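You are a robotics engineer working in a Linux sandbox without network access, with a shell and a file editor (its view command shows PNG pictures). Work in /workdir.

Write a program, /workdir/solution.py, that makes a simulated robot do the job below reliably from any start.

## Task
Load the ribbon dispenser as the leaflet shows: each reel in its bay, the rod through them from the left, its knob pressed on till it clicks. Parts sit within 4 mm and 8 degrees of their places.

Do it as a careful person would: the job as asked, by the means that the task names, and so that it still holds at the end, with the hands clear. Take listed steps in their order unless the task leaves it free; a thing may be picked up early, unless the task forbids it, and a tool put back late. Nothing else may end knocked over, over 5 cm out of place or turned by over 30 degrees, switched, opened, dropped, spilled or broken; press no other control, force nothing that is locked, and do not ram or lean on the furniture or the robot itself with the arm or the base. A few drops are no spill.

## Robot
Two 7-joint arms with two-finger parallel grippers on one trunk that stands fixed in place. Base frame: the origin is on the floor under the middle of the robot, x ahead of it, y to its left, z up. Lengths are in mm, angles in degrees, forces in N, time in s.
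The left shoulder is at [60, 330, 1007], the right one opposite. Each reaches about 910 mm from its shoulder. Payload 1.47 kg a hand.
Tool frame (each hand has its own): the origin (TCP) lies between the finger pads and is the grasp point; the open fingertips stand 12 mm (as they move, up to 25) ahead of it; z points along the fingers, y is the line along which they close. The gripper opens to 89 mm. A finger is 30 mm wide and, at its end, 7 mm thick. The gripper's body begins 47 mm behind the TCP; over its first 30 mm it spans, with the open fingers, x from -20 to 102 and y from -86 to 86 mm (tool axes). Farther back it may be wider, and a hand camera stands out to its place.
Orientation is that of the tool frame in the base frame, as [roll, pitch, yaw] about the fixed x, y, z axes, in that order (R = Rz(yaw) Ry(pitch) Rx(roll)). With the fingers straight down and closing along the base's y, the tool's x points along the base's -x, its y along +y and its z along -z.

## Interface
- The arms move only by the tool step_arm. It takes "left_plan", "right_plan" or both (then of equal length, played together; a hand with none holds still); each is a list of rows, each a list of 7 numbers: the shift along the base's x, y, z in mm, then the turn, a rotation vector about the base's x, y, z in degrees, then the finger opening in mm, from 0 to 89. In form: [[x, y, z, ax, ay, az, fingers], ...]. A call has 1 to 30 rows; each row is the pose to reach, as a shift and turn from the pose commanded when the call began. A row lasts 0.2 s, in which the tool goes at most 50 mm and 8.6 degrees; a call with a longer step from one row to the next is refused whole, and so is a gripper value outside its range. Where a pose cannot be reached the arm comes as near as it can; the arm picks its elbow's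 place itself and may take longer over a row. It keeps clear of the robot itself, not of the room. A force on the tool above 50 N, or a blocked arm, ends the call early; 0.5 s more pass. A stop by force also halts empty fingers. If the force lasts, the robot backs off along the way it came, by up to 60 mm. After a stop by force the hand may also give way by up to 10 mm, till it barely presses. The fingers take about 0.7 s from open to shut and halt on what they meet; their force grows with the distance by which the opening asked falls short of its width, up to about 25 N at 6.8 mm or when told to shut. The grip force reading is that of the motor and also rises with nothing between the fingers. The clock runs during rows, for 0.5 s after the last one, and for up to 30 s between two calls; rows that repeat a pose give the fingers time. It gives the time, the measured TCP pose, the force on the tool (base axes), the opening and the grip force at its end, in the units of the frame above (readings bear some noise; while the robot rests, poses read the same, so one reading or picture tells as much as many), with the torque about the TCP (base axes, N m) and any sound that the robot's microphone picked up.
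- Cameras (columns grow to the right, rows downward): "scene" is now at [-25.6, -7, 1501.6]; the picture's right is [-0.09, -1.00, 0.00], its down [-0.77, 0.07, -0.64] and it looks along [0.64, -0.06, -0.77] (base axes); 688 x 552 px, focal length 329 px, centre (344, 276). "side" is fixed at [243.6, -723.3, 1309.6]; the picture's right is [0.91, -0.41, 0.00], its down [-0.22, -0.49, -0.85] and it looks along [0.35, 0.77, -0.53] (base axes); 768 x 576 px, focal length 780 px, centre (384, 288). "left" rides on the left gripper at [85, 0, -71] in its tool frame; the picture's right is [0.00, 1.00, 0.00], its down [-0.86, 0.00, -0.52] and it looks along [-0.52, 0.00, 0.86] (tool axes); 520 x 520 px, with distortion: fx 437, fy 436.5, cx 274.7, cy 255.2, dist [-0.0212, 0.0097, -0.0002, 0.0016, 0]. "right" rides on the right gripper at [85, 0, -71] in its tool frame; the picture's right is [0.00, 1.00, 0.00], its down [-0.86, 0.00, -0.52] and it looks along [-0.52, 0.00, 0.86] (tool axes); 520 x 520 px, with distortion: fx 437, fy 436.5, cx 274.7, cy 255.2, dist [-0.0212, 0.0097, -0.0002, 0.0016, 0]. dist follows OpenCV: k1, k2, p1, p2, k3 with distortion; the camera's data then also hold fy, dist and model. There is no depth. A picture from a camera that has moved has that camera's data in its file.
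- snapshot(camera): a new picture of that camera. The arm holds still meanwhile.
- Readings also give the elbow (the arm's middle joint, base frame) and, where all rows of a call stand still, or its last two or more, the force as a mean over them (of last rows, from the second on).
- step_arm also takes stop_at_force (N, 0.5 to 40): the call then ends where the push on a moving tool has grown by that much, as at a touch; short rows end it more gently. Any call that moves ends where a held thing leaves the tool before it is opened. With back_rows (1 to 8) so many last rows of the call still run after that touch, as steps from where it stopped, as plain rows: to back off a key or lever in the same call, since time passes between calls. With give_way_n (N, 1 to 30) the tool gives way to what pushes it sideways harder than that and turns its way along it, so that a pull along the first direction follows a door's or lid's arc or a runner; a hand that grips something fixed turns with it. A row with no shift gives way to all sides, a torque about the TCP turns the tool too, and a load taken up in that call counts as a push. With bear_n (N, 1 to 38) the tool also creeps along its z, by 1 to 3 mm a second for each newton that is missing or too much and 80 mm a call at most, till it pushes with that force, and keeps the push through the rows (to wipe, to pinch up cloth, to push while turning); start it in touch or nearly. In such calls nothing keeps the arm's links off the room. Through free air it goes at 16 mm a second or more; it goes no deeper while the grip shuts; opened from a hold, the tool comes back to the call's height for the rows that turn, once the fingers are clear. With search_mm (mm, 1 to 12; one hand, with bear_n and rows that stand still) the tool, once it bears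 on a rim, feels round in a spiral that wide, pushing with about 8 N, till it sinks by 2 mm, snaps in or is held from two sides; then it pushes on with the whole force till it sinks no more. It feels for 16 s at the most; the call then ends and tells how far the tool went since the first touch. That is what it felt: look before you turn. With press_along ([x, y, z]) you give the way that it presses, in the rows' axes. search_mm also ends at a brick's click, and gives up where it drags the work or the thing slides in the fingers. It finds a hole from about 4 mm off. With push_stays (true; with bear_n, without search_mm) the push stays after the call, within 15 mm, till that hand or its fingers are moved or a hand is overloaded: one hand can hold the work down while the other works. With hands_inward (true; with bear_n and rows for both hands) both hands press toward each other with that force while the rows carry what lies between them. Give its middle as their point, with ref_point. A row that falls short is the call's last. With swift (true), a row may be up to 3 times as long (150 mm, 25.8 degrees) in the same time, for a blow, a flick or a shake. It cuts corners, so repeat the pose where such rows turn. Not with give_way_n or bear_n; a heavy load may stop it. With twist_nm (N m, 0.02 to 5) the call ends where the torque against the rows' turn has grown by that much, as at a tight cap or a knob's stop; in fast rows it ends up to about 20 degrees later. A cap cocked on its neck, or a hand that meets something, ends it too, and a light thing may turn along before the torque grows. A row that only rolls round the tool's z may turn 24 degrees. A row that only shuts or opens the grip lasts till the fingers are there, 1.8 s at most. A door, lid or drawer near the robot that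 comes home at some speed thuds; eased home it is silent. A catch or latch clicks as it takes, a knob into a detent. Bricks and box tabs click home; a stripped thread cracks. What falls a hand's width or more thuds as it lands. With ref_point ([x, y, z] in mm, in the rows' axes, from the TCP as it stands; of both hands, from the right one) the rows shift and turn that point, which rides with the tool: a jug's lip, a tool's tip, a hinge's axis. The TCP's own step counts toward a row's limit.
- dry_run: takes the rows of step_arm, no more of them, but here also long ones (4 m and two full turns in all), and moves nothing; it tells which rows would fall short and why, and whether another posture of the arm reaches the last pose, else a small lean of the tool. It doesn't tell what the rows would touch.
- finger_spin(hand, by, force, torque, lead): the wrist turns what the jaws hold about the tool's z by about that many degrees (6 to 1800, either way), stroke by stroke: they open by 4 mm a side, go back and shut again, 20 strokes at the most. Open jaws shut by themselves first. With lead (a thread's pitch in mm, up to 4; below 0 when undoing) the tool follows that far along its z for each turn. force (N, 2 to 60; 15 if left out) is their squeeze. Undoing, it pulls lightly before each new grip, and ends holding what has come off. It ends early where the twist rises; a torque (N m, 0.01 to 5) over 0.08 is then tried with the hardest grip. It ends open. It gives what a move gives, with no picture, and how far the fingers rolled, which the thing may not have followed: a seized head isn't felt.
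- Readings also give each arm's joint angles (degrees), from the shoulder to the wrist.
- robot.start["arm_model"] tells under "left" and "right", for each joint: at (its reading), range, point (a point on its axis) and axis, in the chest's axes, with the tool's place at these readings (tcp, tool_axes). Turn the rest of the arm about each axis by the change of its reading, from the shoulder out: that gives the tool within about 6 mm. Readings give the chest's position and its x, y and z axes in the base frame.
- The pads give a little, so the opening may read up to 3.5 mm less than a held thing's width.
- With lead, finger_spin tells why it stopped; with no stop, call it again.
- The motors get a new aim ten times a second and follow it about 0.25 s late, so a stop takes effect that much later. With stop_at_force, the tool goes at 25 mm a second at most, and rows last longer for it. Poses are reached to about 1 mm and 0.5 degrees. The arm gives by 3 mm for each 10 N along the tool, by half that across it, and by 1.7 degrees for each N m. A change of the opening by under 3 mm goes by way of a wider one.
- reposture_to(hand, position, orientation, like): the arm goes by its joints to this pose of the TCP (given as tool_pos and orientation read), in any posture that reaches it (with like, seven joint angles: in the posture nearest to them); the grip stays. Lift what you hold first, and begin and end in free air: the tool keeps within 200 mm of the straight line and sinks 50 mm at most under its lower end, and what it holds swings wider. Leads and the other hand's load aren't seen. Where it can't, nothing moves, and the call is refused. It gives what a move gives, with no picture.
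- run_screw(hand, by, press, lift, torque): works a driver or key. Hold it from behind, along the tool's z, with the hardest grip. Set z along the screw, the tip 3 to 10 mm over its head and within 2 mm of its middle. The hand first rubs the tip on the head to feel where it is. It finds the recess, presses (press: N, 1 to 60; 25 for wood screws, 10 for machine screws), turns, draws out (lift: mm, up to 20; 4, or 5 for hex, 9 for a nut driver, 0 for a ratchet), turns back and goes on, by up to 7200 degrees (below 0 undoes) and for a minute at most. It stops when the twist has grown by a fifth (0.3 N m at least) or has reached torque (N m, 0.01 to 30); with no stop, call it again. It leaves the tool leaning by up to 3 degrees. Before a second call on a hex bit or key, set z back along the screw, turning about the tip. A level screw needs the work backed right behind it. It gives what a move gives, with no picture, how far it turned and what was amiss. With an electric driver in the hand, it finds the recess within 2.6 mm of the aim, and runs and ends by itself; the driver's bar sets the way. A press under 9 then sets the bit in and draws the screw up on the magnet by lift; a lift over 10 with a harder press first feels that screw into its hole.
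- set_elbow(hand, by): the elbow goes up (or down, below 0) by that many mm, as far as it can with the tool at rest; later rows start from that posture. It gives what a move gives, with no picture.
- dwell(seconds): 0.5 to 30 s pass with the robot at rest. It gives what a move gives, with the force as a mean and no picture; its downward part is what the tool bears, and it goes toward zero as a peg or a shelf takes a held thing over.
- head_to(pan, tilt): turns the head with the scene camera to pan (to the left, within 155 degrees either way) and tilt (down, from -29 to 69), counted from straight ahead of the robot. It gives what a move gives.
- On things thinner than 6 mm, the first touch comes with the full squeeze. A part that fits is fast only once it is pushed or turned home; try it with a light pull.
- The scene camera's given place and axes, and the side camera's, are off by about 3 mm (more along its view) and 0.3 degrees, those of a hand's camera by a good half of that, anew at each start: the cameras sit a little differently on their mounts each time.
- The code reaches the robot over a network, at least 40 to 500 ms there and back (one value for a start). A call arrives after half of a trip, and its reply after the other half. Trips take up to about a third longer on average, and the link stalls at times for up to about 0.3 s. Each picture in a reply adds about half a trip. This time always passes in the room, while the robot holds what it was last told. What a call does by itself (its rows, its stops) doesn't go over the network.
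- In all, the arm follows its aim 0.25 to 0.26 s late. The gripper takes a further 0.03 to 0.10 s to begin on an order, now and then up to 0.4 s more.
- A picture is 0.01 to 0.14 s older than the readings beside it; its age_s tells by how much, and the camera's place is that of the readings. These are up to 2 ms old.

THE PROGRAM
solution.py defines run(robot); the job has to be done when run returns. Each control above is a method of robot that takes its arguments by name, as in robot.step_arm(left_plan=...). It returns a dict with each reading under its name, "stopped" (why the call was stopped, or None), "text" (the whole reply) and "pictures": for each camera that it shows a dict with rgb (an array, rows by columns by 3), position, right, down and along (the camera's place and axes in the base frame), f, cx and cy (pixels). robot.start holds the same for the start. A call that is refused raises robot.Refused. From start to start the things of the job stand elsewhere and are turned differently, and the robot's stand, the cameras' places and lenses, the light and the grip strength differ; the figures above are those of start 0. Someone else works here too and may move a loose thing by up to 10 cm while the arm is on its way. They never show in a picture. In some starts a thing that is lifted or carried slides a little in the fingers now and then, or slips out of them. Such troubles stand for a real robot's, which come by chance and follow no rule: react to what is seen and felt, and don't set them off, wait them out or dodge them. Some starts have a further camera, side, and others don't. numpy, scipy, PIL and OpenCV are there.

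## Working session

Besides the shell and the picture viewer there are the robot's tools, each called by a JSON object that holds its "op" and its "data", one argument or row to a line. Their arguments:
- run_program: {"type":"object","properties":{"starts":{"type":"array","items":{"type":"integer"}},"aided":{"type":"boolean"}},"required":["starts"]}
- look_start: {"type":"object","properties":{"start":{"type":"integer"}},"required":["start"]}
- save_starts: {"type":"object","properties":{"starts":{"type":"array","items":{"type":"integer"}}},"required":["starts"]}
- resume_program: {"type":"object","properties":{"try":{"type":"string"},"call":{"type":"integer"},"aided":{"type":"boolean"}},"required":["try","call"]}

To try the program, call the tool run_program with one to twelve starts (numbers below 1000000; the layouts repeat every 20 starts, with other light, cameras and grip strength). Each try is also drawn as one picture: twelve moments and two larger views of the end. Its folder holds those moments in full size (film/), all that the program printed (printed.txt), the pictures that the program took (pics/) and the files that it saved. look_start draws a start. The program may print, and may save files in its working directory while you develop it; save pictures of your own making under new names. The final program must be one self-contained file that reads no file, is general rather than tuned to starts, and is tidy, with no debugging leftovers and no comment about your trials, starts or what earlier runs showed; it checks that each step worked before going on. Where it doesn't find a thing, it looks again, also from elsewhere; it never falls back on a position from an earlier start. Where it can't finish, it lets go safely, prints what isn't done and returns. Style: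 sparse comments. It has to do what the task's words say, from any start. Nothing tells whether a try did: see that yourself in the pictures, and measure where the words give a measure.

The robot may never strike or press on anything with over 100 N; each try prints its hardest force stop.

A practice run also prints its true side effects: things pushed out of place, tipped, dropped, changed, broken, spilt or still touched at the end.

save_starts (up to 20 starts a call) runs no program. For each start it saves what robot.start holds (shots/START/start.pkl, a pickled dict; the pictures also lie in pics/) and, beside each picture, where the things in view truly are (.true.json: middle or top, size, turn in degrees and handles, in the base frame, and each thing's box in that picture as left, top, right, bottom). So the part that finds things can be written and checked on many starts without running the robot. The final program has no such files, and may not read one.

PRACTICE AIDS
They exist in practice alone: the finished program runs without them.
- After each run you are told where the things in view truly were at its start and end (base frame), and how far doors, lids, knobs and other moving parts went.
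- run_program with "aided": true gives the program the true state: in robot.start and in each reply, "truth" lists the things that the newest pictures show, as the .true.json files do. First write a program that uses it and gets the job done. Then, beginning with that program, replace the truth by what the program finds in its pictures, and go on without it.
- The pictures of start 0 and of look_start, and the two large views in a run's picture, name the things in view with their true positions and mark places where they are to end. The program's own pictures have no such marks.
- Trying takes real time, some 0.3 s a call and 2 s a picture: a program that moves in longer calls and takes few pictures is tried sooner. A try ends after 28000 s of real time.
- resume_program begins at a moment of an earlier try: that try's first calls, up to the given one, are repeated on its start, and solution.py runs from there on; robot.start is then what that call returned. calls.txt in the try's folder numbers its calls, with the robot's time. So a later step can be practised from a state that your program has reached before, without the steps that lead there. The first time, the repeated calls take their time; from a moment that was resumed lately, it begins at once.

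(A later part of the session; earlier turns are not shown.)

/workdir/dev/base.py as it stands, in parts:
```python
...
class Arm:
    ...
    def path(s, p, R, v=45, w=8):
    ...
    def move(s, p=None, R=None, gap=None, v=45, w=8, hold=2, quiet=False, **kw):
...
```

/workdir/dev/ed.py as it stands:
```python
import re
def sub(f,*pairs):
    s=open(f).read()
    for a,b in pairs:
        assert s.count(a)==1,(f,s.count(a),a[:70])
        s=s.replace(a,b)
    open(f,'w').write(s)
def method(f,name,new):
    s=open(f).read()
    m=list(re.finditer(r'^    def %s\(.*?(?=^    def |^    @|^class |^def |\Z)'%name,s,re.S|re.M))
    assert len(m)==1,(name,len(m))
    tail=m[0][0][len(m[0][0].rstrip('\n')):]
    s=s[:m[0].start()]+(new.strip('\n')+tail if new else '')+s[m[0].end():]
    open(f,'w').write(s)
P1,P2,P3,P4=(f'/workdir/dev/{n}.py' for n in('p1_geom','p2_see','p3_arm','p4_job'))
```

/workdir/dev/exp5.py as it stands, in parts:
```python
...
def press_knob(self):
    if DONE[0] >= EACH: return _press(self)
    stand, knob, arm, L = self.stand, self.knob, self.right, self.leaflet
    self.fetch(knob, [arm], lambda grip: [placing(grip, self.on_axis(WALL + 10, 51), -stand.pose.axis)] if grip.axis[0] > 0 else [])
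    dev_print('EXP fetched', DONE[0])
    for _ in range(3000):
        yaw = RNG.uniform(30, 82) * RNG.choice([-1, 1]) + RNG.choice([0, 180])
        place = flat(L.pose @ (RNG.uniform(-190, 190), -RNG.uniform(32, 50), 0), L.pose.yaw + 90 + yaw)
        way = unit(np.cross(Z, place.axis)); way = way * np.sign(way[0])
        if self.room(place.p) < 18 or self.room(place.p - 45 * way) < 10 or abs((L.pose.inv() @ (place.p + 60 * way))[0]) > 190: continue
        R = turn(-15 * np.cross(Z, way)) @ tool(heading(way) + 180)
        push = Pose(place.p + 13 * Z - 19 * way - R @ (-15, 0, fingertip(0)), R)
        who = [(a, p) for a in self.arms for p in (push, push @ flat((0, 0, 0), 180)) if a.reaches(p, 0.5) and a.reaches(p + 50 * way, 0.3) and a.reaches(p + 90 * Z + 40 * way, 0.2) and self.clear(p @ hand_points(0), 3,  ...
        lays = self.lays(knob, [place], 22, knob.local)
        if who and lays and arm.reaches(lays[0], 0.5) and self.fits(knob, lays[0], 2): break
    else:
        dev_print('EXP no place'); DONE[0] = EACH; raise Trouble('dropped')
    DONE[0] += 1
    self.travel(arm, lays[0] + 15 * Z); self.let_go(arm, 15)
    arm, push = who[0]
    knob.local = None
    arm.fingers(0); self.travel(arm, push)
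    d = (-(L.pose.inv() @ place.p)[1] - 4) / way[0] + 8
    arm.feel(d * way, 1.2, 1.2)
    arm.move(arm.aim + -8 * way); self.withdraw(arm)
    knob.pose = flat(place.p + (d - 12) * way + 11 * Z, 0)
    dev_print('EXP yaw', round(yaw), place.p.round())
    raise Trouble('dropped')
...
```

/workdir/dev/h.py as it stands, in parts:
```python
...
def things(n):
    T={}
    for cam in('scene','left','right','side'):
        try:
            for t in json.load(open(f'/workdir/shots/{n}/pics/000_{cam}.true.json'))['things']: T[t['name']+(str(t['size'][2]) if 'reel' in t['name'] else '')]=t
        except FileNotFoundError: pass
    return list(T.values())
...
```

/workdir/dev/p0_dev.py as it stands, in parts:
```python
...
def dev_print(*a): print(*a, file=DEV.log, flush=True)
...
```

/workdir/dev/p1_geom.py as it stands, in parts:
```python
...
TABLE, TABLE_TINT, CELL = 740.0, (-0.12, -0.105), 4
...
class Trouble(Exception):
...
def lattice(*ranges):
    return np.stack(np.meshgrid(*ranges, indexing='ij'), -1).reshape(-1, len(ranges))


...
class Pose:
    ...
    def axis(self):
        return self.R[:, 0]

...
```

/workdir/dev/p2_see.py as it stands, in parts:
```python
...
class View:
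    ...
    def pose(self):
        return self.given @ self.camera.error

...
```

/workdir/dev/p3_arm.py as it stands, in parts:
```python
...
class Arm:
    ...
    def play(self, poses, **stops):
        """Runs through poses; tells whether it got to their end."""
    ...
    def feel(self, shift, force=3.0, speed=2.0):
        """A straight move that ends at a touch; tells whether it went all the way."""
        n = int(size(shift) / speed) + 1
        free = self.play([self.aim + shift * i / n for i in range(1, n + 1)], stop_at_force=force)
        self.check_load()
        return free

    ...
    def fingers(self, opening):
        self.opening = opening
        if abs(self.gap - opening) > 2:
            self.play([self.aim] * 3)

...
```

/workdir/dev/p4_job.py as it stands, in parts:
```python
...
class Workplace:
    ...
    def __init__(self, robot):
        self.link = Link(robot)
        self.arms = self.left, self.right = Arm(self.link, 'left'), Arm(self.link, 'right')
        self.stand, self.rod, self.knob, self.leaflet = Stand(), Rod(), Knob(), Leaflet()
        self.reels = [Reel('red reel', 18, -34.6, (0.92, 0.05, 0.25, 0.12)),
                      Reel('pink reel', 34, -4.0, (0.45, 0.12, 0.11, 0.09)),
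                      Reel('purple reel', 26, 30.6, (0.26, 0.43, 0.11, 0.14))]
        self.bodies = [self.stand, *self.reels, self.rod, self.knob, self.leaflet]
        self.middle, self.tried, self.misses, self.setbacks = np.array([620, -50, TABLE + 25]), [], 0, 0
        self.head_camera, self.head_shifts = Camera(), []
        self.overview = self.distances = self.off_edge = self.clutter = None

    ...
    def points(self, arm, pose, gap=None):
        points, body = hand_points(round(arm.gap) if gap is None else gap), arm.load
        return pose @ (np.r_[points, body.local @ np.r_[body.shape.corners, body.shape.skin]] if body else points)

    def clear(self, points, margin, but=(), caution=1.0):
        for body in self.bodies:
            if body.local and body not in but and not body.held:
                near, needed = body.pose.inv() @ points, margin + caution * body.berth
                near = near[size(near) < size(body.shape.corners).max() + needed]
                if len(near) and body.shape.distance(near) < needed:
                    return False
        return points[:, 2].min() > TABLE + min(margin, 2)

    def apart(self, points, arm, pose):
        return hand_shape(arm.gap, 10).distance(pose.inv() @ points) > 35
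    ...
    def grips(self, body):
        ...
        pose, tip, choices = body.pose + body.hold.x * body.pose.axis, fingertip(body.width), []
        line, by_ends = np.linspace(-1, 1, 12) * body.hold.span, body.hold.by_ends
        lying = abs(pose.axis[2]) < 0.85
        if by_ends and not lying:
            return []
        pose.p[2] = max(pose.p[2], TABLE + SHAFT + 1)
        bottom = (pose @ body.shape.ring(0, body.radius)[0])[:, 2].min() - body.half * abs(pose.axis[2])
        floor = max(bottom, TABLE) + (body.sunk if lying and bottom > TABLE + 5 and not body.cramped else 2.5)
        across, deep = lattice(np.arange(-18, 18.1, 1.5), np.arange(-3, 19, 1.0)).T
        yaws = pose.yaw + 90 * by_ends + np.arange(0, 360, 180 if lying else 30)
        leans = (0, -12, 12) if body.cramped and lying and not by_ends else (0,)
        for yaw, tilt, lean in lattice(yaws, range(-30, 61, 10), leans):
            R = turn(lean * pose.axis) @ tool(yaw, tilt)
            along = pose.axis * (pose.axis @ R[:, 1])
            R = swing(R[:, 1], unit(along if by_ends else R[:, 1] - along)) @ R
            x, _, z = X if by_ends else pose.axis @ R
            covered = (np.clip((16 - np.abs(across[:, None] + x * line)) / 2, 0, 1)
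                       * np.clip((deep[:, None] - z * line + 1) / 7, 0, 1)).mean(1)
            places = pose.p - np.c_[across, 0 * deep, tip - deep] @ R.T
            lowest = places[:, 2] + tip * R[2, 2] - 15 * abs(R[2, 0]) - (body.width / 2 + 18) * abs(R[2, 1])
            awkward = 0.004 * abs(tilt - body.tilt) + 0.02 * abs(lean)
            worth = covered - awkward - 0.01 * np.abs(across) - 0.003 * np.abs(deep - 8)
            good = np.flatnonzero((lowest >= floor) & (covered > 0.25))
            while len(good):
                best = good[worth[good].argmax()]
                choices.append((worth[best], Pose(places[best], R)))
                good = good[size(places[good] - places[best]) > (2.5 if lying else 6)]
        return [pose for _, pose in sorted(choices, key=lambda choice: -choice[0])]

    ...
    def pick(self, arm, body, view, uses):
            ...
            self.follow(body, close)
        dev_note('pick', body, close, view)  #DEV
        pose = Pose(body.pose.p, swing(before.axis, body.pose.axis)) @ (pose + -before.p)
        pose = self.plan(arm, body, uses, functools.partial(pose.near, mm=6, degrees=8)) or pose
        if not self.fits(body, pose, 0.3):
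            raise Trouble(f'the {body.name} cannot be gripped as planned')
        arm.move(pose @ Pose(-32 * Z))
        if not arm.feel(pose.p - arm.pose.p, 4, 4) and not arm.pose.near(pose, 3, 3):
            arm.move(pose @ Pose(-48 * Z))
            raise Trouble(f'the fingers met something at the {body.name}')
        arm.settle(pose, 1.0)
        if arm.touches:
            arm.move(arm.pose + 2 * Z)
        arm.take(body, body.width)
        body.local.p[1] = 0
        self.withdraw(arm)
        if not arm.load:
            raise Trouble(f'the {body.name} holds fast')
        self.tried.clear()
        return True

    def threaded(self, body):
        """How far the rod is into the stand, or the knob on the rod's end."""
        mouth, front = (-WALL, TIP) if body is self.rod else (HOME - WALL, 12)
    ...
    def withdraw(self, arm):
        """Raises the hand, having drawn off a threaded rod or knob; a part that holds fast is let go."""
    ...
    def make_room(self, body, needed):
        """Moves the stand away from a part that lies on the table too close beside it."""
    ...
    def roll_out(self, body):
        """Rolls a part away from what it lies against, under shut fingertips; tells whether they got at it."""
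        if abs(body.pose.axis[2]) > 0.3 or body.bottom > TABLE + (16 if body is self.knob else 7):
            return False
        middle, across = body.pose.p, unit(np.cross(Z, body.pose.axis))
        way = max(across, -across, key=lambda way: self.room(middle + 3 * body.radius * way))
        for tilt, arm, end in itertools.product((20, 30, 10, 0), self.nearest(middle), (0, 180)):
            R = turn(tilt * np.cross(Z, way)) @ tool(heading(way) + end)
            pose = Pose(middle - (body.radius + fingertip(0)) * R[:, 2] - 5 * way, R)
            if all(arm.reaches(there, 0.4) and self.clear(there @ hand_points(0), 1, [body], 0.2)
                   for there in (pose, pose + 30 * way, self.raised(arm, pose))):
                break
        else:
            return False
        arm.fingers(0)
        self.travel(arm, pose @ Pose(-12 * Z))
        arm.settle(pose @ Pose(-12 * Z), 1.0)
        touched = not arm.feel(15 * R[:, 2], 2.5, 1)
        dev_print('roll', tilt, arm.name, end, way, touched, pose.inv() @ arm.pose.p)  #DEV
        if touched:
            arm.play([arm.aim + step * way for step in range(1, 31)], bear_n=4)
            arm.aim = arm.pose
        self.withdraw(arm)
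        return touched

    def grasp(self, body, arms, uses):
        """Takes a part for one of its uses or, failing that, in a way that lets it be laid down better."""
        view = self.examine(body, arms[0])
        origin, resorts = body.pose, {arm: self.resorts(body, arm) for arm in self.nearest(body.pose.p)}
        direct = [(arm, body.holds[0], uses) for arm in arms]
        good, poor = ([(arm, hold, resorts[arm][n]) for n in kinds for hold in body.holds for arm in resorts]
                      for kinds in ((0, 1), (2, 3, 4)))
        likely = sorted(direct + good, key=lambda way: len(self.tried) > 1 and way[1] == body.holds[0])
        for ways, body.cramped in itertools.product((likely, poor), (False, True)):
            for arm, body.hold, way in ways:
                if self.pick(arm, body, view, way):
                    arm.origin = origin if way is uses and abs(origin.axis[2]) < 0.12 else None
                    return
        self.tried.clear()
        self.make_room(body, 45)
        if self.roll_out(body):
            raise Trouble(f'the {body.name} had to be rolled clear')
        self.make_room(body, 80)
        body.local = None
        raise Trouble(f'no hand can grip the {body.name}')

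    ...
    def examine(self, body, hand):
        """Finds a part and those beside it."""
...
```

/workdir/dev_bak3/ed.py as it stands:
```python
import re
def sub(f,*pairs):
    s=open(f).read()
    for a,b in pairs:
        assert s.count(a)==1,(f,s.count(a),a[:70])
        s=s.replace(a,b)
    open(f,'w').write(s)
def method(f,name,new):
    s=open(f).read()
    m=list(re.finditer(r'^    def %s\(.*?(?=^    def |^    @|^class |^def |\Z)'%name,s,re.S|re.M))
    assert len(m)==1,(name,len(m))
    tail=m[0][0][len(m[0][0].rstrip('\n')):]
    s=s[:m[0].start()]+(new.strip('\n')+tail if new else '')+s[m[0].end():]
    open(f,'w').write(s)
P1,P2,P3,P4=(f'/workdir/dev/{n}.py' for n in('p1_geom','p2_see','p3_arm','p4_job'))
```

{"op": "run_program", "data": {
  "starts": [8000,8001,8002,8003,8004,8005,8006,8007,8008,8009]
}}

```text
start 8000: the program ran to its end; ended at 585 s after 301 calls; force stops 0; side effects: none; picture: runs/048_start8000/film.png
truly, at the start (base frame, mm): ribbon dispenser stand middle [578.0, -90.0, 774.0], turned -67.0 degrees; satin ribbon reel middle [588.0, -284.0, 777.0], turned -146.0 degrees; satin ribbon reel middle [531.0, -323.0, 777.0], turned -146.0 degrees; satin ribbon reel middle [635.0, -252.0, 777.0], turned -146.0 degrees; dispenser rod middle [549.0, 133.0, 766.0], turned -70.0 degrees; rod knob middle [592.0, 78.0, 764.0], turned 75.0 degrees; rod rest middle [575.0, 123.0, 753.0], turned -103.0 degrees; spool cradle middle [578.0, -291.0, 752.0], turned 34.0 degrees; letter peg middle [420.0, 380.0, 767.0], turned -90.0 degrees; letter peg middle [475.0, 380.0, 767.0], turned -90.0 degrees; letter rack middle [475.0, 380.0, 750.0], turned -90.0 degrees; letter peg middle [530.0, 380.0, 767.0], turned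 -90.0 degrees
truly, at the end (base frame, mm): ribbon dispenser stand middle [550.0, -93.0, 774.0], turned -90.0 degrees; satin ribbon reel middle [550.0, -58.0, 789.0], turned 180.0 degrees; satin ribbon reel middle [550.0, -89.0, 789.0], turned -179.0 degrees; satin ribbon reel middle [551.0, -123.0, 789.0], turned 4.0 degrees; dispenser rod middle [550.0, -88.0, 791.0], turned 0.0 degrees; rod knob middle [551.0, -160.0, 791.0], turned 179.0 degrees; letter peg middle [420.0, 380.0, 767.0], turned -90.0 degrees; letter peg middle [475.0, 380.0, 767.0], turned -90.0 degrees; letter rack middle [475.0, 380.0, 750.0], turned -90.0 degrees; letter peg middle [530.0, 380.0, 767.0], turned -90.0 degrees; peg holder middle [475.0, 565.0, 758.0], turned -90.0 degrees; stamp handle middle [575.0, 565.0, 790.0], turned -90.0 degrees; handle rest middle [575.0, 565.0, 749.0], turned -90.0 degrees; spool cradle middle [578.0, -291.0, 752.0], turned 34.0 degrees; letter peg middle [420.0, 750.0, 767.0], turned -90.0 degrees; letter peg middle [475.0, 750.0, 767.0], turned -90.0 degrees
While setting the stand: the stand is not where it was.
The dispenser is loaded.

start 8001: the program ran to its end; ended at 544 s after 295 calls; force stops 0; side effects: none; picture: runs/048_start8001/film.png
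truly, at the start (base frame, mm): ribbon dispenser stand middle [538.0, 12.0, 774.0], turned 77.0 degrees; satin ribbon reel middle [536.0, -290.0, 777.0], turned -169.0 degrees; satin ribbon reel middle [468.0, -303.0, 777.0], turned -169.0 degrees; satin ribbon reel middle [591.0, -279.0, 777.0], turned -169.0 degrees; dispenser rod middle [476.0, 249.0, 766.0], turned -60.0 degrees; rod knob middle [528.0, 202.0, 764.0], turned 85.0 degrees; rod rest middle [504.0, 244.0, 753.0], turned -93.0 degrees; spool cradle middle [524.0, -292.0, 752.0], turned 11.0 degrees; leaflet middle [734.0, 25.0, 873.0], turned -87.0 degrees; letter peg middle [425.0, 480.0, 767.0], turned -90.0 degrees; letter peg middle [480.0, 480.0, 767.0], turned -90.0 degrees; letter peg middle [370.0, 480.0, 767.0], turned -90.0 degrees; letter rack middle [425.0, 480.0, 750.0], turned -90.0 degrees
truly, at the end (base frame, mm): ribbon dispenser stand middle [534.0, 13.0, 774.0], turned -90.0 degrees; satin ribbon reel middle [534.0, 47.0, 789.0], turned -177.0 degrees; satin ribbon reel middle [534.0, 16.0, 789.0], turned 0.0 degrees; satin ribbon reel middle [534.0, -18.0, 789.0], turned 0.0 degrees; dispenser rod middle [534.0, 16.0, 791.0], turned -180.0 degrees; rod knob middle [534.0, -55.0, 791.0], turned 179.0 degrees; letter peg middle [370.0, 480.0, 767.0], turned -90.0 degrees; letter peg middle [425.0, 480.0, 767.0], turned -90.0 degrees; letter rack middle [425.0, 480.0, 750.0], turned -90.0 degrees; letter peg middle [480.0, 480.0, 767.0], turned -90.0 degrees; spool cradle middle [524.0, -293.0, 752.0], turned 11.0 degrees; peg holder middle [425.0, 665.0, 758.0], turned -90.0 degrees; rod rest middle [503.0, 244.0, 753.0], turned -93.0 degrees; stamp handle middle [525.0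, 665.0, 790.0], turned -90.0 degrees; handle rest middle [525.0, 665.0, 749.0], turned -90.0 degrees
The dispenser is loaded.

start 8002: the program ran to its end; ended at 1146 s after 483 calls; force stops 0; side effects: none; picture: runs/048_start8002/film.png
truly, at the start (base frame, mm): ribbon dispenser stand middle [617.0, 5.0, 774.0], turned -74.0 degrees; satin ribbon reel middle [596.0, -266.0, 777.0], turned 157.0 degrees; satin ribbon reel middle [533.0, -239.0, 777.0], turned 157.0 degrees; satin ribbon reel middle [648.0, -289.0, 777.0], turned 157.0 degrees; dispenser rod middle [555.0, 210.0, 766.0], turned -67.0 degrees; rod knob middle [600.0, 156.0, 764.0], turned 78.0 degrees; rod rest middle [582.0, 201.0, 753.0], turned -100.0 degrees; spool cradle middle [585.0, -262.0, 752.0], turned -23.0 degrees; letter peg middle [475.0, 480.0, 767.0], turned -90.0 degrees; letter peg middle [420.0, 480.0, 767.0], turned -90.0 degrees; letter peg middle [530.0, 480.0, 767.0], turned -90.0 degrees; letter rack middle [475.0, 480.0, 750.0], turned -90.0 degrees
truly, at the end (base frame, mm): ribbon dispenser stand middle [518.0, 36.0, 774.0], turned -90.0 degrees; satin ribbon reel middle [518.0, 70.0, 789.0], turned 0.0 degrees; satin ribbon reel middle [518.0, 41.0, 788.0], turned 180.0 degrees; satin ribbon reel middle [518.0, 6.0, 789.0], turned -165.0 degrees; dispenser rod middle [520.0, 194.0, 751.0], turned -179.0 degrees; rod knob middle [601.0, 156.0, 764.0], turned 170.0 degrees; letter peg middle [420.0, 480.0, 767.0], turned -90.0 degrees; letter peg middle [475.0, 480.0, 767.0], turned -90.0 degrees; letter rack middle [475.0, 480.0, 750.0], turned -90.0 degrees; letter peg middle [530.0, 480.0, 767.0], turned -90.0 degrees; peg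 holder middle [475.0, 665.0, 758.0], turned -90.0 degrees; spool cradle middle [585.0, -262.0, 752.0], turned -24.0 degrees; stamp handle middle [575.0, 665.0, 790.0], turned -90.0 degrees; handle rest middle [575.0, 665.0, 749.0], turned -90.0 degrees; rod rest middle [582.0, 201.0, 753.0], turned -100.0 degrees
While loading the red reel: the red reel slipped out of the fingers.
While loading the pink reel: the pink reel slipped out of the fingers.
While loading the pink reel: the pink reel lay too close to the stand.
While threading the rod: the rod slipped out of the fingers.
While threading the rod: the fingers met something at the rod.
While threading the rod: the fingers met something at the rod.
While threading the rod: the fingers met something at the rod.
While threading the rod: the fingers met something at the rod.
While threading the rod: the fingers met something at the rod.
While threading the rod: the fingers met something at the rod.
While threading the rod: the fingers met something at the rod.
While threading the rod: the fingers met something at the rod.
While threading the rod: the fingers met something at the rod.
Stopped, since the fingers met something at the rod. Not done: threading the rod, pressing the knob on.

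start 8003: the program ran to its end; ended at 669 s after 351 calls; force stops 0; side effects: none; picture: runs/048_start8003/film.png
truly, at the start (base frame, mm): ribbon dispenser stand middle [702.0, 37.0, 774.0], turned 73.0 degrees; satin ribbon reel middle [679.0, -148.0, 777.0], turned -180.0 degrees; satin ribbon reel middle [610.0, -148.0, 777.0], turned -180.0 degrees; satin ribbon reel middle [736.0, -148.0, 777.0], turned -180.0 degrees; dispenser rod middle [667.0, 273.0, 766.0], turned -35.0 degrees; rod knob middle [734.0, 252.0, 764.0], turned 110.0 degrees; letter peg middle [520.0, 530.0, 767.0], turned -90.0 degrees
truly, at the end (base frame, mm): ribbon dispenser stand middle [630.0, 0.0, 774.0], turned -90.0 degrees; satin ribbon reel middle [630.0, 35.0, 789.0], turned 0.0 degrees; satin ribbon reel middle [630.0, 5.0, 789.0], turned 0.0 degrees; satin ribbon reel middle [630.0, -30.0, 789.0], turned 0.0 degrees; dispenser rod middle [630.0, 4.0, 791.0], turned 0.0 degrees; rod knob middle [631.0, -67.0, 791.0], turned 0.0 degrees; letter peg middle [520.0, 530.0, 767.0], turned -90.0 degrees; letter peg middle [575.0, 530.0, 767.0], turned -90.0 degrees; letter rack middle [575.0, 530.0, 750.0], turned -90.0 degrees; letter peg middle [630.0, 530.0, 767.0], turned -90.0 degrees
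The dispenser is loaded.

start 8004: the program ran to its end; ended at 783 s after 438 calls; force stops 0; side effects: none; picture: runs/048_start8004/film.png
truly, at the start (base frame, mm): ribbon dispenser stand middle [637.0, -80.0, 774.0], turned -31.0 degrees; satin ribbon reel middle [632.0, -266.0, 777.0], turned 176.0 degrees; satin ribbon reel middle [563.0, -261.0, 777.0], turned 176.0 degrees; satin ribbon reel middle [689.0, -269.0, 777.0], turned 176.0 degrees; dispenser rod middle [622.0, 261.0, 766.0], turned -67.0 degrees; rod knob middle [668.0, 208.0, 764.0], turned 77.0 degrees; rod rest middle [649.0, 253.0, 753.0], turned -100.0 degrees; spool cradle middle [620.0, -265.0, 752.0], turned -4.0 degrees; letter peg middle [580.0, 480.0, 767.0], turned -90.0 degrees; letter peg middle [525.0, 480.0, 767.0], turned -90.0 degrees; letter rack middle [525.0, 480.0, 750.0], turned -90.0 degrees; letter peg middle [470.0, 480.0, 767.0], turned -90.0 degrees; leaflet middle [845.0, -50.0, 873.0], turned -90.0 degrees
truly, at the end (base frame, mm): ribbon dispenser stand middle [620.0, -4.0, 774.0], turned -90.0 degrees; satin ribbon reel middle [619.0, 30.0, 789.0], turned 1.0 degrees; satin ribbon reel middle [620.0, -1.0, 789.0], turned 1.0 degrees; satin ribbon reel middle [620.0, -35.0, 789.0], turned 0.0 degrees; dispenser rod middle [620.0, -1.0, 791.0], turned 0.0 degrees; rod knob middle [620.0, -72.0, 791.0], turned 0.0 degrees; letter peg middle [470.0, 480.0, 767.0], turned -90.0 degrees; letter peg middle [525.0, 480.0, 767.0], turned -90.0 degrees; letter rack middle [525.0, 480.0, 750.0], turned -90.0 degrees; letter peg middle [580.0, 480.0, 767.0], turned -90.0 degrees; peg holder middle [525.0, 665.0, 758.0], turned -90.0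 degrees; spool cradle middle [620.0, -265.0, 752.0], turned -4.0 degrees; stamp handle middle [625.0, 665.0, 790.0], turned -90.0 degrees
While setting the stand: the stand is not where it was.
While loading the pink reel: the pink reel slipped out of the fingers.
While loading the purple reel: the purple reel does not go into its bay.
The dispenser is loaded.

start 8005: the program ran to its end; ended at 499 s after 275 calls; force stops 0; side effects: none; picture: runs/048_start8005/film.png
truly, at the start (base frame, mm): ribbon dispenser stand middle [628.0, -166.0, 774.0], turned -122.0 degrees; satin ribbon reel middle [652.0, -305.0, 777.0], turned -180.0 degrees; satin ribbon reel middle [583.0, -305.0, 777.0], turned -180.0 degrees; satin ribbon reel middle [709.0, -305.0, 777.0], turned -180.0 degrees; dispenser rod middle [593.0, 96.0, 766.0], turned -46.0 degrees; rod knob middle [655.0, 63.0, 764.0], turned 99.0 degrees; rod rest middle [621.0, 98.0, 753.0], turned -78.0 degrees; letter peg middle [470.0, 430.0, 767.0], turned -90.0 degrees; letter peg middle [525.0, 430.0, 767.0], turned -90.0 degrees; letter peg middle [580.0, 430.0, 767.0], turned -90.0 degrees; letter rack middle [525.0, 430.0, 750.0], turned -90.0 degrees
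truly, at the end (base frame, mm): ribbon dispenser stand middle [578.0, -96.0, 774.0], turned -90.0 degrees; satin ribbon reel middle [579.0, -61.0, 789.0], turned 178.0 degrees; satin ribbon reel middle [578.0, -91.0, 789.0], turned 178.0 degrees; satin ribbon reel middle [578.0, -126.0, 789.0], turned 178.0 degrees; dispenser rod middle [578.0, -92.0, 791.0], turned 180.0 degrees; rod knob middle [577.0, -163.0, 791.0], turned 0.0 degrees; letter peg middle [470.0, 430.0, 767.0], turned -90.0 degrees; letter peg middle [525.0, 430.0, 767.0], turned -90.0 degrees; letter rack middle [525.0, 430.0, 750.0], turned -90.0 degrees; letter peg middle [580.0, 430.0, 767.0], turned -90.0 degrees; peg holder middle [525.0, 615.0, 758.0], turned -90.0 degrees; stamp handle middle [625.0, 615.0, 790.0], turned -90.0 degrees; spool cradle middle [640.0, -305.0, 752.0], turned 0.0 degrees; handle rest middle [625.0, 615.0, 749.0], turned -90.0 degrees
The dispenser is loaded.

start 8006: the program ran to its end; ended at 674 s after 314 calls; force stops 0; side effects: none; picture: runs/048_start8006/film.png
truly, at the start (base frame, mm): ribbon dispenser stand middle [639.0, -53.0, 774.0], turned 54.0 degrees; satin ribbon reel middle [636.0, -210.0, 777.0], turned -169.0 degrees; satin ribbon reel middle [569.0, -224.0, 777.0], turned -169.0 degrees; satin ribbon reel middle [692.0, -199.0, 777.0], turned -169.0 degrees; dispenser rod middle [601.0, 211.0, 766.0], turned -73.0 degrees; rod knob middle [641.0, 153.0, 764.0], turned 72.0 degrees; rod rest middle [627.0, 200.0, 753.0], turned -106.0 degrees; letter peg middle [470.0, 430.0, 767.0], turned -90.0 degrees; letter peg middle [525.0, 430.0, 767.0], turned -90.0 degrees; letter rack middle [525.0, 430.0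, 750.0], turned -90.0 degrees; letter peg middle [580.0, 430.0, 767.0], turned -90.0 degrees; spool cradle middle [625.0, -213.0, 752.0], turned 11.0 degrees
truly, at the end (base frame, mm): ribbon dispenser stand middle [606.0, -20.0, 774.0], turned -90.0 degrees; satin ribbon reel middle [606.0, 14.0, 789.0], turned -176.0 degrees; satin ribbon reel middle [606.0, -17.0, 789.0], turned -179.0 degrees; satin ribbon reel middle [606.0, -51.0, 789.0], turned 180.0 degrees; dispenser rod middle [606.0, -17.0, 791.0], turned -180.0 degrees; rod knob middle [606.0, -89.0, 791.0], turned 180.0 degrees; letter peg middle [470.0, 430.0, 767.0], turned -90.0 degrees; letter peg middle [525.0, 430.0, 767.0], turned -90.0 degrees; letter rack middle [525.0, 430.0, 750.0], turned -90.0 degrees; letter peg middle [580.0, 430.0, 767.0], turned -90.0 degrees; peg holder middle [525.0, 615.0, 758.0], turned -90.0 degrees; stamp handle middle [625.0, 615.0, 790.0], turned -90.0 degrees; handle rest middle [625.0, 615.0, 749.0], turned -90.0 degrees; spool cradle middle [625.0, -213.0, 752.0], turned 11.0 degrees
The dispenser is loaded.

start 8007: the program ran to its end; ended at 536 s after 289 calls; force stops 0; side effects: none; picture: runs/048_start8007/film.png
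truly, at the start (base frame, mm): ribbon dispenser stand middle [550.0, -21.0, 774.0], turned -172.0 degrees; satin ribbon reel middle [550.0, -319.0, 777.0], turned -179.0 degrees; satin ribbon reel middle [481.0, -321.0, 777.0], turned -179.0 degrees; satin ribbon reel middle [607.0, -318.0, 777.0], turned -179.0 degrees; dispenser rod middle [488.0, 196.0, 766.0], turned -73.0 degrees; rod knob middle [528.0, 138.0, 764.0], turned 71.0 degrees; rod rest middle [514.0, 184.0, 753.0], turned -106.0 degrees; spool cradle middle [538.0, -320.0, 752.0], turned 1.0 degrees; letter peg middle [425.0, 430.0, 767.0], turned -90.0 degrees; letter peg middle [480.0, 430.0, 767.0], turned -90.0 degrees; letter peg middle [370.0, 430.0, 767.0], turned -90.0 degrees; letter rack middle [425.0, 430.0, 750.0], turned -90.0 degrees; leaflet middle [744.0, -95.0, 873.0], turned -90.0 degrees
truly, at the end (base frame, mm): ribbon dispenser stand middle [525.0, -53.0, 774.0], turned -89.0 degrees; satin ribbon reel middle [525.0, -19.0, 789.0], turned -176.0 degrees; satin ribbon reel middle [525.0, -50.0, 789.0], turned -9.0 degrees; satin ribbon reel middle [526.0, -84.0, 789.0], turned -178.0 degrees; dispenser rod middle [525.0, -50.0, 791.0], turned -179.0 degrees; rod knob middle [526.0, -121.0, 791.0], turned 3.0 degrees; letter peg middle [370.0, 430.0, 767.0], turned -90.0 degrees; letter peg middle [425.0, 430.0, 767.0], turned -90.0 degrees; letter rack middle [425.0, 430.0, 750.0], turned -90.0 degrees; letter peg middle [480.0, 430.0, 767.0], turned -90.0 degrees; peg holder middle [425.0, 615.0, 758.0], turned -90.0 degrees; stamp handle middle [525.0, 615.0, 790.0], turned -90.0 degrees; spool cradle middle [538.0, -321.0, 752.0], turned 1.0 degrees; handle rest middle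 [525.0, 615.0, 749.0], turned -90.0 degrees; rod rest middle [515.0, 184.0, 753.0], turned -106.0 degrees; leaflet middle [713.0, 615.0, 873.0], turned -90.0 degrees
While setting the stand: the stand is not where it was.
The dispenser is loaded.

start 8008: the program ran to its end; ended at 711 s after 334 calls; force stops 0; side effects: none; picture: runs/048_start8008/film.png
truly, at the start (base frame, mm): ribbon dispenser stand middle [612.0, -64.0, 774.0], turned 166.0 degrees; satin ribbon reel middle [697.0, -242.0, 777.0], turned 174.0 degrees; satin ribbon reel middle [628.0, -235.0, 777.0], turned 174.0 degrees; satin ribbon reel middle [754.0, -248.0, 777.0], turned 174.0 degrees; dispenser rod middle [602.0, 211.0, 766.0], turned -70.0 degrees; rod knob middle [645.0, 156.0, 764.0], turned 75.0 degrees; rod rest middle [628.0, 202.0, 753.0], turned -102.0 degrees; letter peg middle [470.0, 480.0, 767.0], turned -90.0 degrees; letter peg middle [525.0, 480.0, 767.0], turned -90.0 degrees; letter rack middle [525.0, 480.0, 750.0], turned -90.0 degrees; letter peg middle [580.0, 480.0, 767.0], turned -90.0 degrees
truly, at the end (base frame, mm): ribbon dispenser stand middle [607.0, -15.0, 774.0], turned -90.0 degrees; satin ribbon reel middle [607.0, 18.0, 789.0], turned 180.0 degrees; satin ribbon reel middle [607.0, -12.0, 789.0], turned 180.0 degrees; satin ribbon reel middle [607.0, -46.0, 789.0], turned 180.0 degrees; dispenser rod middle [607.0, -12.0, 791.0], turned 180.0 degrees; rod knob middle [607.0, -84.0, 791.0], turned 0.0 degrees; letter peg middle [470.0, 480.0, 767.0], turned -90.0 degrees; letter peg middle [525.0, 480.0, 767.0], turned -90.0 degrees; letter rack middle [525.0, 480.0, 750.0], turned -90.0 degrees; letter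 peg middle [580.0, 480.0, 767.0], turned -90.0 degrees; peg holder middle [525.0, 665.0, 758.0], turned -90.0 degrees; stamp handle middle [625.0, 665.0, 790.0], turned -90.0 degrees
While setting the stand: the views of the stand disagree.
The dispenser is loaded.

start 8009: the program ran to its end; ended at 699 s after 314 calls; force stops 0; side effects: none; picture: runs/048_start8009/film.png
truly, at the start (base frame, mm): ribbon dispenser stand middle [596.0, -70.0, 774.0], turned -5.0 degrees; satin ribbon reel middle [600.0, -243.0, 777.0], turned -176.0 degrees; satin ribbon reel middle [531.0, -248.0, 777.0], turned -176.0 degrees; satin ribbon reel middle [657.0, -239.0, 777.0], turned -176.0 degrees; dispenser rod middle [577.0, 221.0, 766.0], turned -55.0 degrees; rod knob middle [633.0, 178.0, 764.0], turned 89.0 degrees; rod rest middle [606.0, 218.0, 753.0], turned -88.0 degrees; spool cradle middle [588.0, -244.0, 752.0], turned 4.0 degrees; leaflet middle [794.0, -45.0, 873.0], turned -90.0 degrees; letter peg middle [420.0, 480.0, 767.0], turned -90.0 degrees; letter peg middle [475.0, 480.0, 767.0], turned -90.0 degrees; letter peg middle [530.0, 480.0, 767.0], turned -90.0 degrees; letter rack middle [475.0, 480.0, 750.0], turned -90.0 degrees
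truly, at the end (base frame, mm): ribbon dispenser stand middle [632.0, -34.0, 774.0], turned -90.0 degrees; satin ribbon reel middle [633.0, 0.0, 789.0], turned 0.0 degrees; satin ribbon reel middle [632.0, -31.0, 789.0], turned 0.0 degrees; satin ribbon reel middle [632.0, -65.0, 789.0], turned 0.0 degrees; dispenser rod middle [632.0, -31.0, 791.0], turned 0.0 degrees; rod knob middle [632.0, -102.0, 791.0], turned 0.0 degrees; letter peg middle [420.0, 480.0, 767.0], turned -90.0 degrees; letter peg middle [475.0, 480.0, 767.0], turned -90.0 degrees; letter rack middle [475.0, 480.0, 750.0], turned -90.0 degrees; letter peg middle [530.0, 480.0, 767.0], turned -90.0 degrees; peg holder middle [475.0, 665.0, 758.0], turned -90.0 degrees; stamp handle middle [575.0, 665.0, 790.0], turned -90.0 degrees; spool cradle middle [588.0, -243.0, 752.0], turned 4.0 degrees; handle rest middle [575.0, 665.0, 749.0], turned -90.0 degrees; rod rest middle [606.0, 218.0, 753.0], turned -89.0 degrees
While setting the stand: the views of the stand disagree.
The dispenser is loaded.
```

```bash
cd /workdir; python - <<'E'
import cv2,glob,numpy as np,os
F=sorted(glob.glob('runs/048_start8002/pics/*.png'))
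print([os.path.basename(f)[:-4] for f in F[-42:]])
L=[f for f in F[-38:] if 'left' in f]
close=[f for i,f in enumerate(F) if i>=len(F)-36 and 'left' in f and 'scene' in F[i-2]]
pick=[F[-3],F[-2]]+close
ims=[]
for f in pick[:12]:
    im=cv2.imread(f)
    if 'scene' in f: im=im[170:350,200:380]
    im=cv2.resize(im,(380,380)); cv2.putText(im,os.path.basename(f),(5,20),0,0.6,(0,255,255),2); ims.append(im)
while len(ims)<12: ims.append(0*ims[0])
cv2.imwrite('v/a.png',np.vstack([np.hstack(ims[i:i+4]) for i in range(0,12,4)]))
E
```

```text
['303_right', '319_right', '322_scene', '324_scene', '327_left', '331_left', '346_left', '349_scene', '352_left', '356_left', '366_left', '369_scene', '372_left', '376_left', '386_left', '389_scene', '392_left', '397_left', '408_left', '411_scene', '414_left', '418_left', '427_left', '431_scene', '434_left', '438_left', '447_left', '452_scene', '455_left', '460_left', '471_left', '474_scene', '477_left', '482_left', '493_left', '496_scene', '499_left', '503_left', '512_left', '515_scene', '518_left', '523_left']
```

View /workdir/v/a.png

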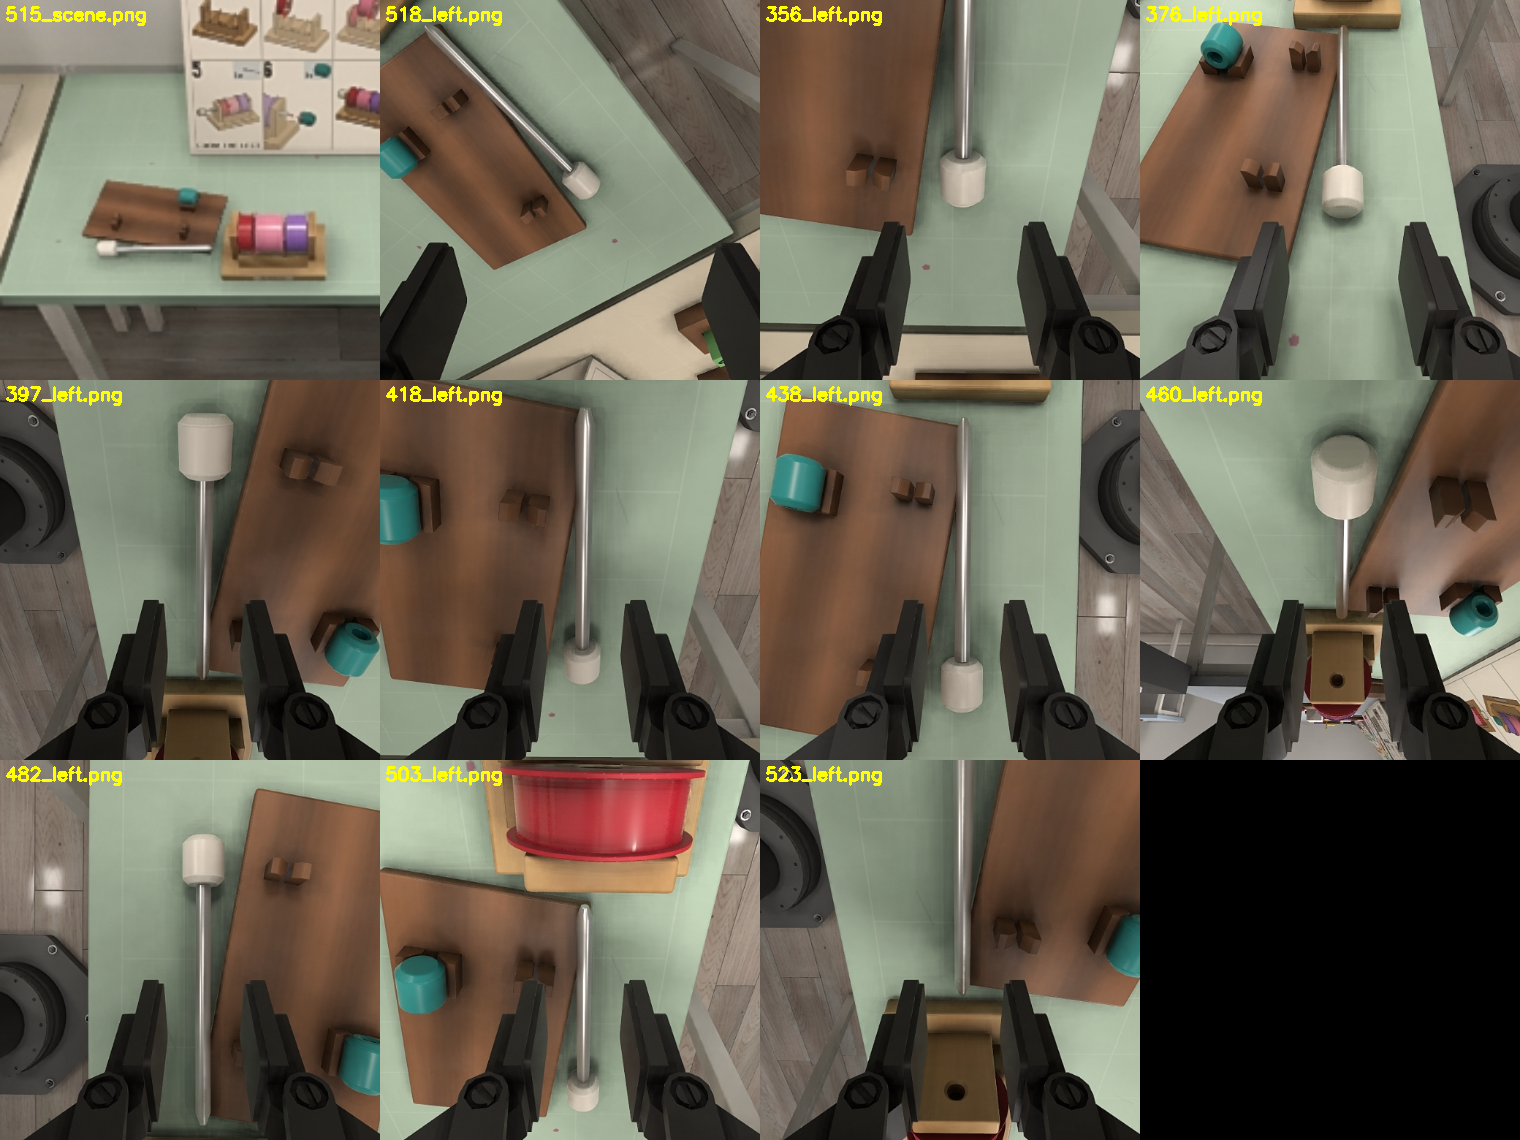

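```bash
cd /workdir/dev; python - <<'E'
from ed import *
sub(P4,('''        self.middle, self.tried, self.misses, self.setbacks = np.array([620, -50, TABLE + 25]), [], 0, 0
''','''        self.middle, self.misses, self.setbacks = np.array([620, -50, TABLE + 25]), 0, 0
        # Grips that have failed on the part being fetched, and the heights at which the fingers met something.
        self.tried, self.met = [], []
'''),
('''        across, deep = lattice(''','''        floor = max([floor] + [z + 1 for z in self.met if z < pose.p[2]])
        across, deep = lattice('''),
('(covered > 0.25))','(covered > (0.1 if self.met else 0.25)))'),
('''            arm.move(pose @ Pose(-48 * Z))
            raise Trouble(f'the fingers met something at the {body.name}')
''','''            self.met.append(self.points(arm, arm.pose)[:, 2].min())
            if self.met[-1] < body.pose.p[2] < min(self.met[:-1], default=np.inf):
                self.tried.pop()
            arm.move(pose @ Pose(-48 * Z))
            dev_print('met', self.met, body.pose.p)  #DEV
            raise Trouble(f'the fingers met something at the {body.name}')
'''),
('''        self.tried.clear()
        return True
''','''        self.tried, self.met = [], []
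        return True
'''),
('''under shut fingertips; tells whether they got at it."""
        if abs(body.pose.axis[2]) > 0.3 or body.bottom > TABLE + (16 if body is self.knob else 7):
            return False
''','''if shut fingertips can get on top of it."""
        if abs(body.pose.axis[2]) > 0.3 or body.bottom > TABLE + (16 if body is self.knob else 7):
            return
'''),
('''        else:
            return False
        arm.fingers(0)
''','''        else:
            return
        arm.fingers(0)
'''),
('''        touched = not arm.feel(15 * R[:, 2], 2.5, 1)
        if touched:
            arm.play([arm.aim + step * way for step in range(1, 31)], bear_n=4)
            arm.aim = arm.pose
        self.withdraw(arm)
        return touched
''','''        if arm.feel(15 * R[:, 2], 2.5, 1):
            return self.withdraw(arm)
        arm.play([arm.aim + step * way for step in range(1, 31)], bear_n=4)
        arm.aim, self.tried, self.met = arm.pose, [], []
        self.withdraw(arm)
        raise Trouble(f'the {body.name} had to be rolled clear')
'''),
('''        view = self.examine(body, arms[0])
''','''        view = self.examine(body, arms[0])
        if len(self.met) > 3:
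            self.roll_out(body)
'''),
('''        self.tried.clear()
        self.make_room(body, 45)
        if self.roll_out(body):
            raise Trouble(f'the {body.name} had to be rolled clear')
''','''        self.tried, self.met = [], []
        self.make_room(body, 45)
        self.roll_out(body)
'''))
E
cat exp5.py; python - <<'E'
from h import *
for t in things(2):
    if t['name'] in('rod rest','spool cradle'): print({k:t[k] for k in t if k!='box'})
E
```

```text
import sys,subprocess
subprocess.run(['python','/workdir/dev/build.py'])
open('/workdir/solution.py','a').write(f'''
EACH = {sys.argv[1]}; DONE = [0]; RNG = np.random.default_rng(int(time.time() * 1000) % 2 ** 31)
_press = Job.press_knob
def press_knob(self):
    if DONE[0] >= EACH: return _press(self)
    stand, knob, arm, L = self.stand, self.knob, self.right, self.leaflet
    self.fetch(knob, [arm], lambda grip: [placing(grip, self.on_axis(WALL + 10, 51), -stand.pose.axis)] if grip.axis[0] > 0 else [])
    dev_print('EXP fetched', DONE[0])
    for _ in range(3000):
        yaw = RNG.uniform(30, 82) * RNG.choice([-1, 1]) + RNG.choice([0, 180])
        place = flat(L.pose @ (RNG.uniform(-190, 190), -RNG.uniform(32, 50), 0), L.pose.yaw + 90 + yaw)
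        way = unit(np.cross(Z, place.axis)); way = way * np.sign(way[0])
        if self.room(place.p) < 18 or self.room(place.p - 45 * way) < 10 or abs((L.pose.inv() @ (place.p + 60 * way))[0]) > 190: continue
        R = turn(-15 * np.cross(Z, way)) @ tool(heading(way) + 180)
        push = Pose(place.p + 13 * Z - 19 * way - R @ (-15, 0, fingertip(0)), R)
        who = [(a, p) for a in self.arms for p in (push, push @ flat((0, 0, 0), 180)) if a.reaches(p, 0.5) and a.reaches(p + 50 * way, 0.3) and a.reaches(p + 90 * Z + 40 * way, 0.2) and self.clear(p @ hand_points(0), 3, [knob])]
        lays = self.lays(knob, [place], 22, knob.local)
        if who and lays and arm.reaches(lays[0], 0.5) and self.fits(knob, lays[0], 2): break
    else:
        dev_print('EXP no place'); DONE[0] = EACH; raise Trouble('dropped')
    DONE[0] += 1
    self.travel(arm, lays[0] + 15 * Z); self.let_go(arm, 15)
    arm, push = who[0]
    knob.local = None
    arm.fingers(0); self.travel(arm, push)
    d = (-(L.pose.inv() @ place.p)[1] - 4) / way[0] + 8
    arm.feel(d * way, 1.2, 1.2)
    arm.move(arm.aim + -8 * way); self.withdraw(arm)
    knob.pose = flat(place.p + (d - 12) * way + 11 * Z, 0)
    dev_print('EXP yaw', round(yaw), place.p.round())
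    raise Trouble('dropped')
Job.press_knob = press_knob
def run(robot):
    job = Job(robot); dev_start(job); shaken = False; n = 0
    while n < 12 and job.misses < 2 and (shaken or job.remaining()):
        name, step = (job.remaining() + [('c', None)])[0]
        try:
            (job.recover if shaken else step)(); shaken = False
        except Trouble as t:
            print(name, t); dev_trouble(t); shaken = True; job.setbacks += 1
            if str(t) != 'dropped': n += 1
    print('left', job.remaining())
    job.leave(); dev_end(job)
''')
{'name': 'rod rest', 'centre': [582.0, 201.0, 753.0], 'size': [180.0, 100.0, 26.0], 'yaw': -100.0, 'tilt': 0, 'foot_top_z': [740.0, 766.0]}Traceback (most recent call last):
  File "<stdin>", line 2, in <module>
  File "/workdir/dev/ed.py", line 5, in sub
    assert s.count(a)==1,(f,s.count(a),a[:70])
           ^^^^^^^^^^^^^
AssertionError: ('/workdir/dev/p4_job.py', 0, '        touched = not arm.feel(15 * R[:, 2], 2.5, 1)\n        if touche')
```

```bash
cd /workdir/dev; grep -n "def roll_out" -A 30 p4_job.py | tail -16; grep -n "self.tried" p4_job.py
```

```text
533-        self.travel(arm, pose @ Pose(-12 * Z))
534-        arm.settle(pose @ Pose(-12 * Z), 1.0)
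535-        touched = not arm.feel(15 * R[:, 2], 2.5, 1)
536-        dev_print('roll', tilt, arm.name, end, way, touched, pose.inv() @ arm.pose.p)  #DEV
537-        if touched:
538-            arm.play([arm.aim + step * way for step in range(1, 31)], bear_n=4)
539-            arm.aim = arm.pose
540-        self.withdraw(arm)
541-        return touched
542-
543-    def grasp(self, body, arms, uses):
544-        """Takes a part for one of its uses or, failing that, in a way that lets it be laid down better."""
545-        view = self.examine(body, arms[0])
546-        origin, resorts = body.pose, {arm: self.resorts(body, arm) for arm in self.nearest(body.pose.p)}
547-        direct = [(arm, body.holds[0], uses) for arm in arms]
548-        good, poor = ([(arm, hold, resorts[arm][n]) for n in kinds for hold in body.holds for arm in resorts]
15:        self.middle, self.tried, self.misses, self.setbacks = np.array([620, -50, TABLE + 25]), [], 0, 0
329:            return (not any(pose.near(tried, 30, 25) for tried in self.tried)
336:        self.tried.append(pose)
361:        self.tried.clear()
550:        likely = sorted(direct + good, key=lambda way: len(self.tried) > 1 and way[1] == body.holds[0])
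556:        self.tried.clear()
```

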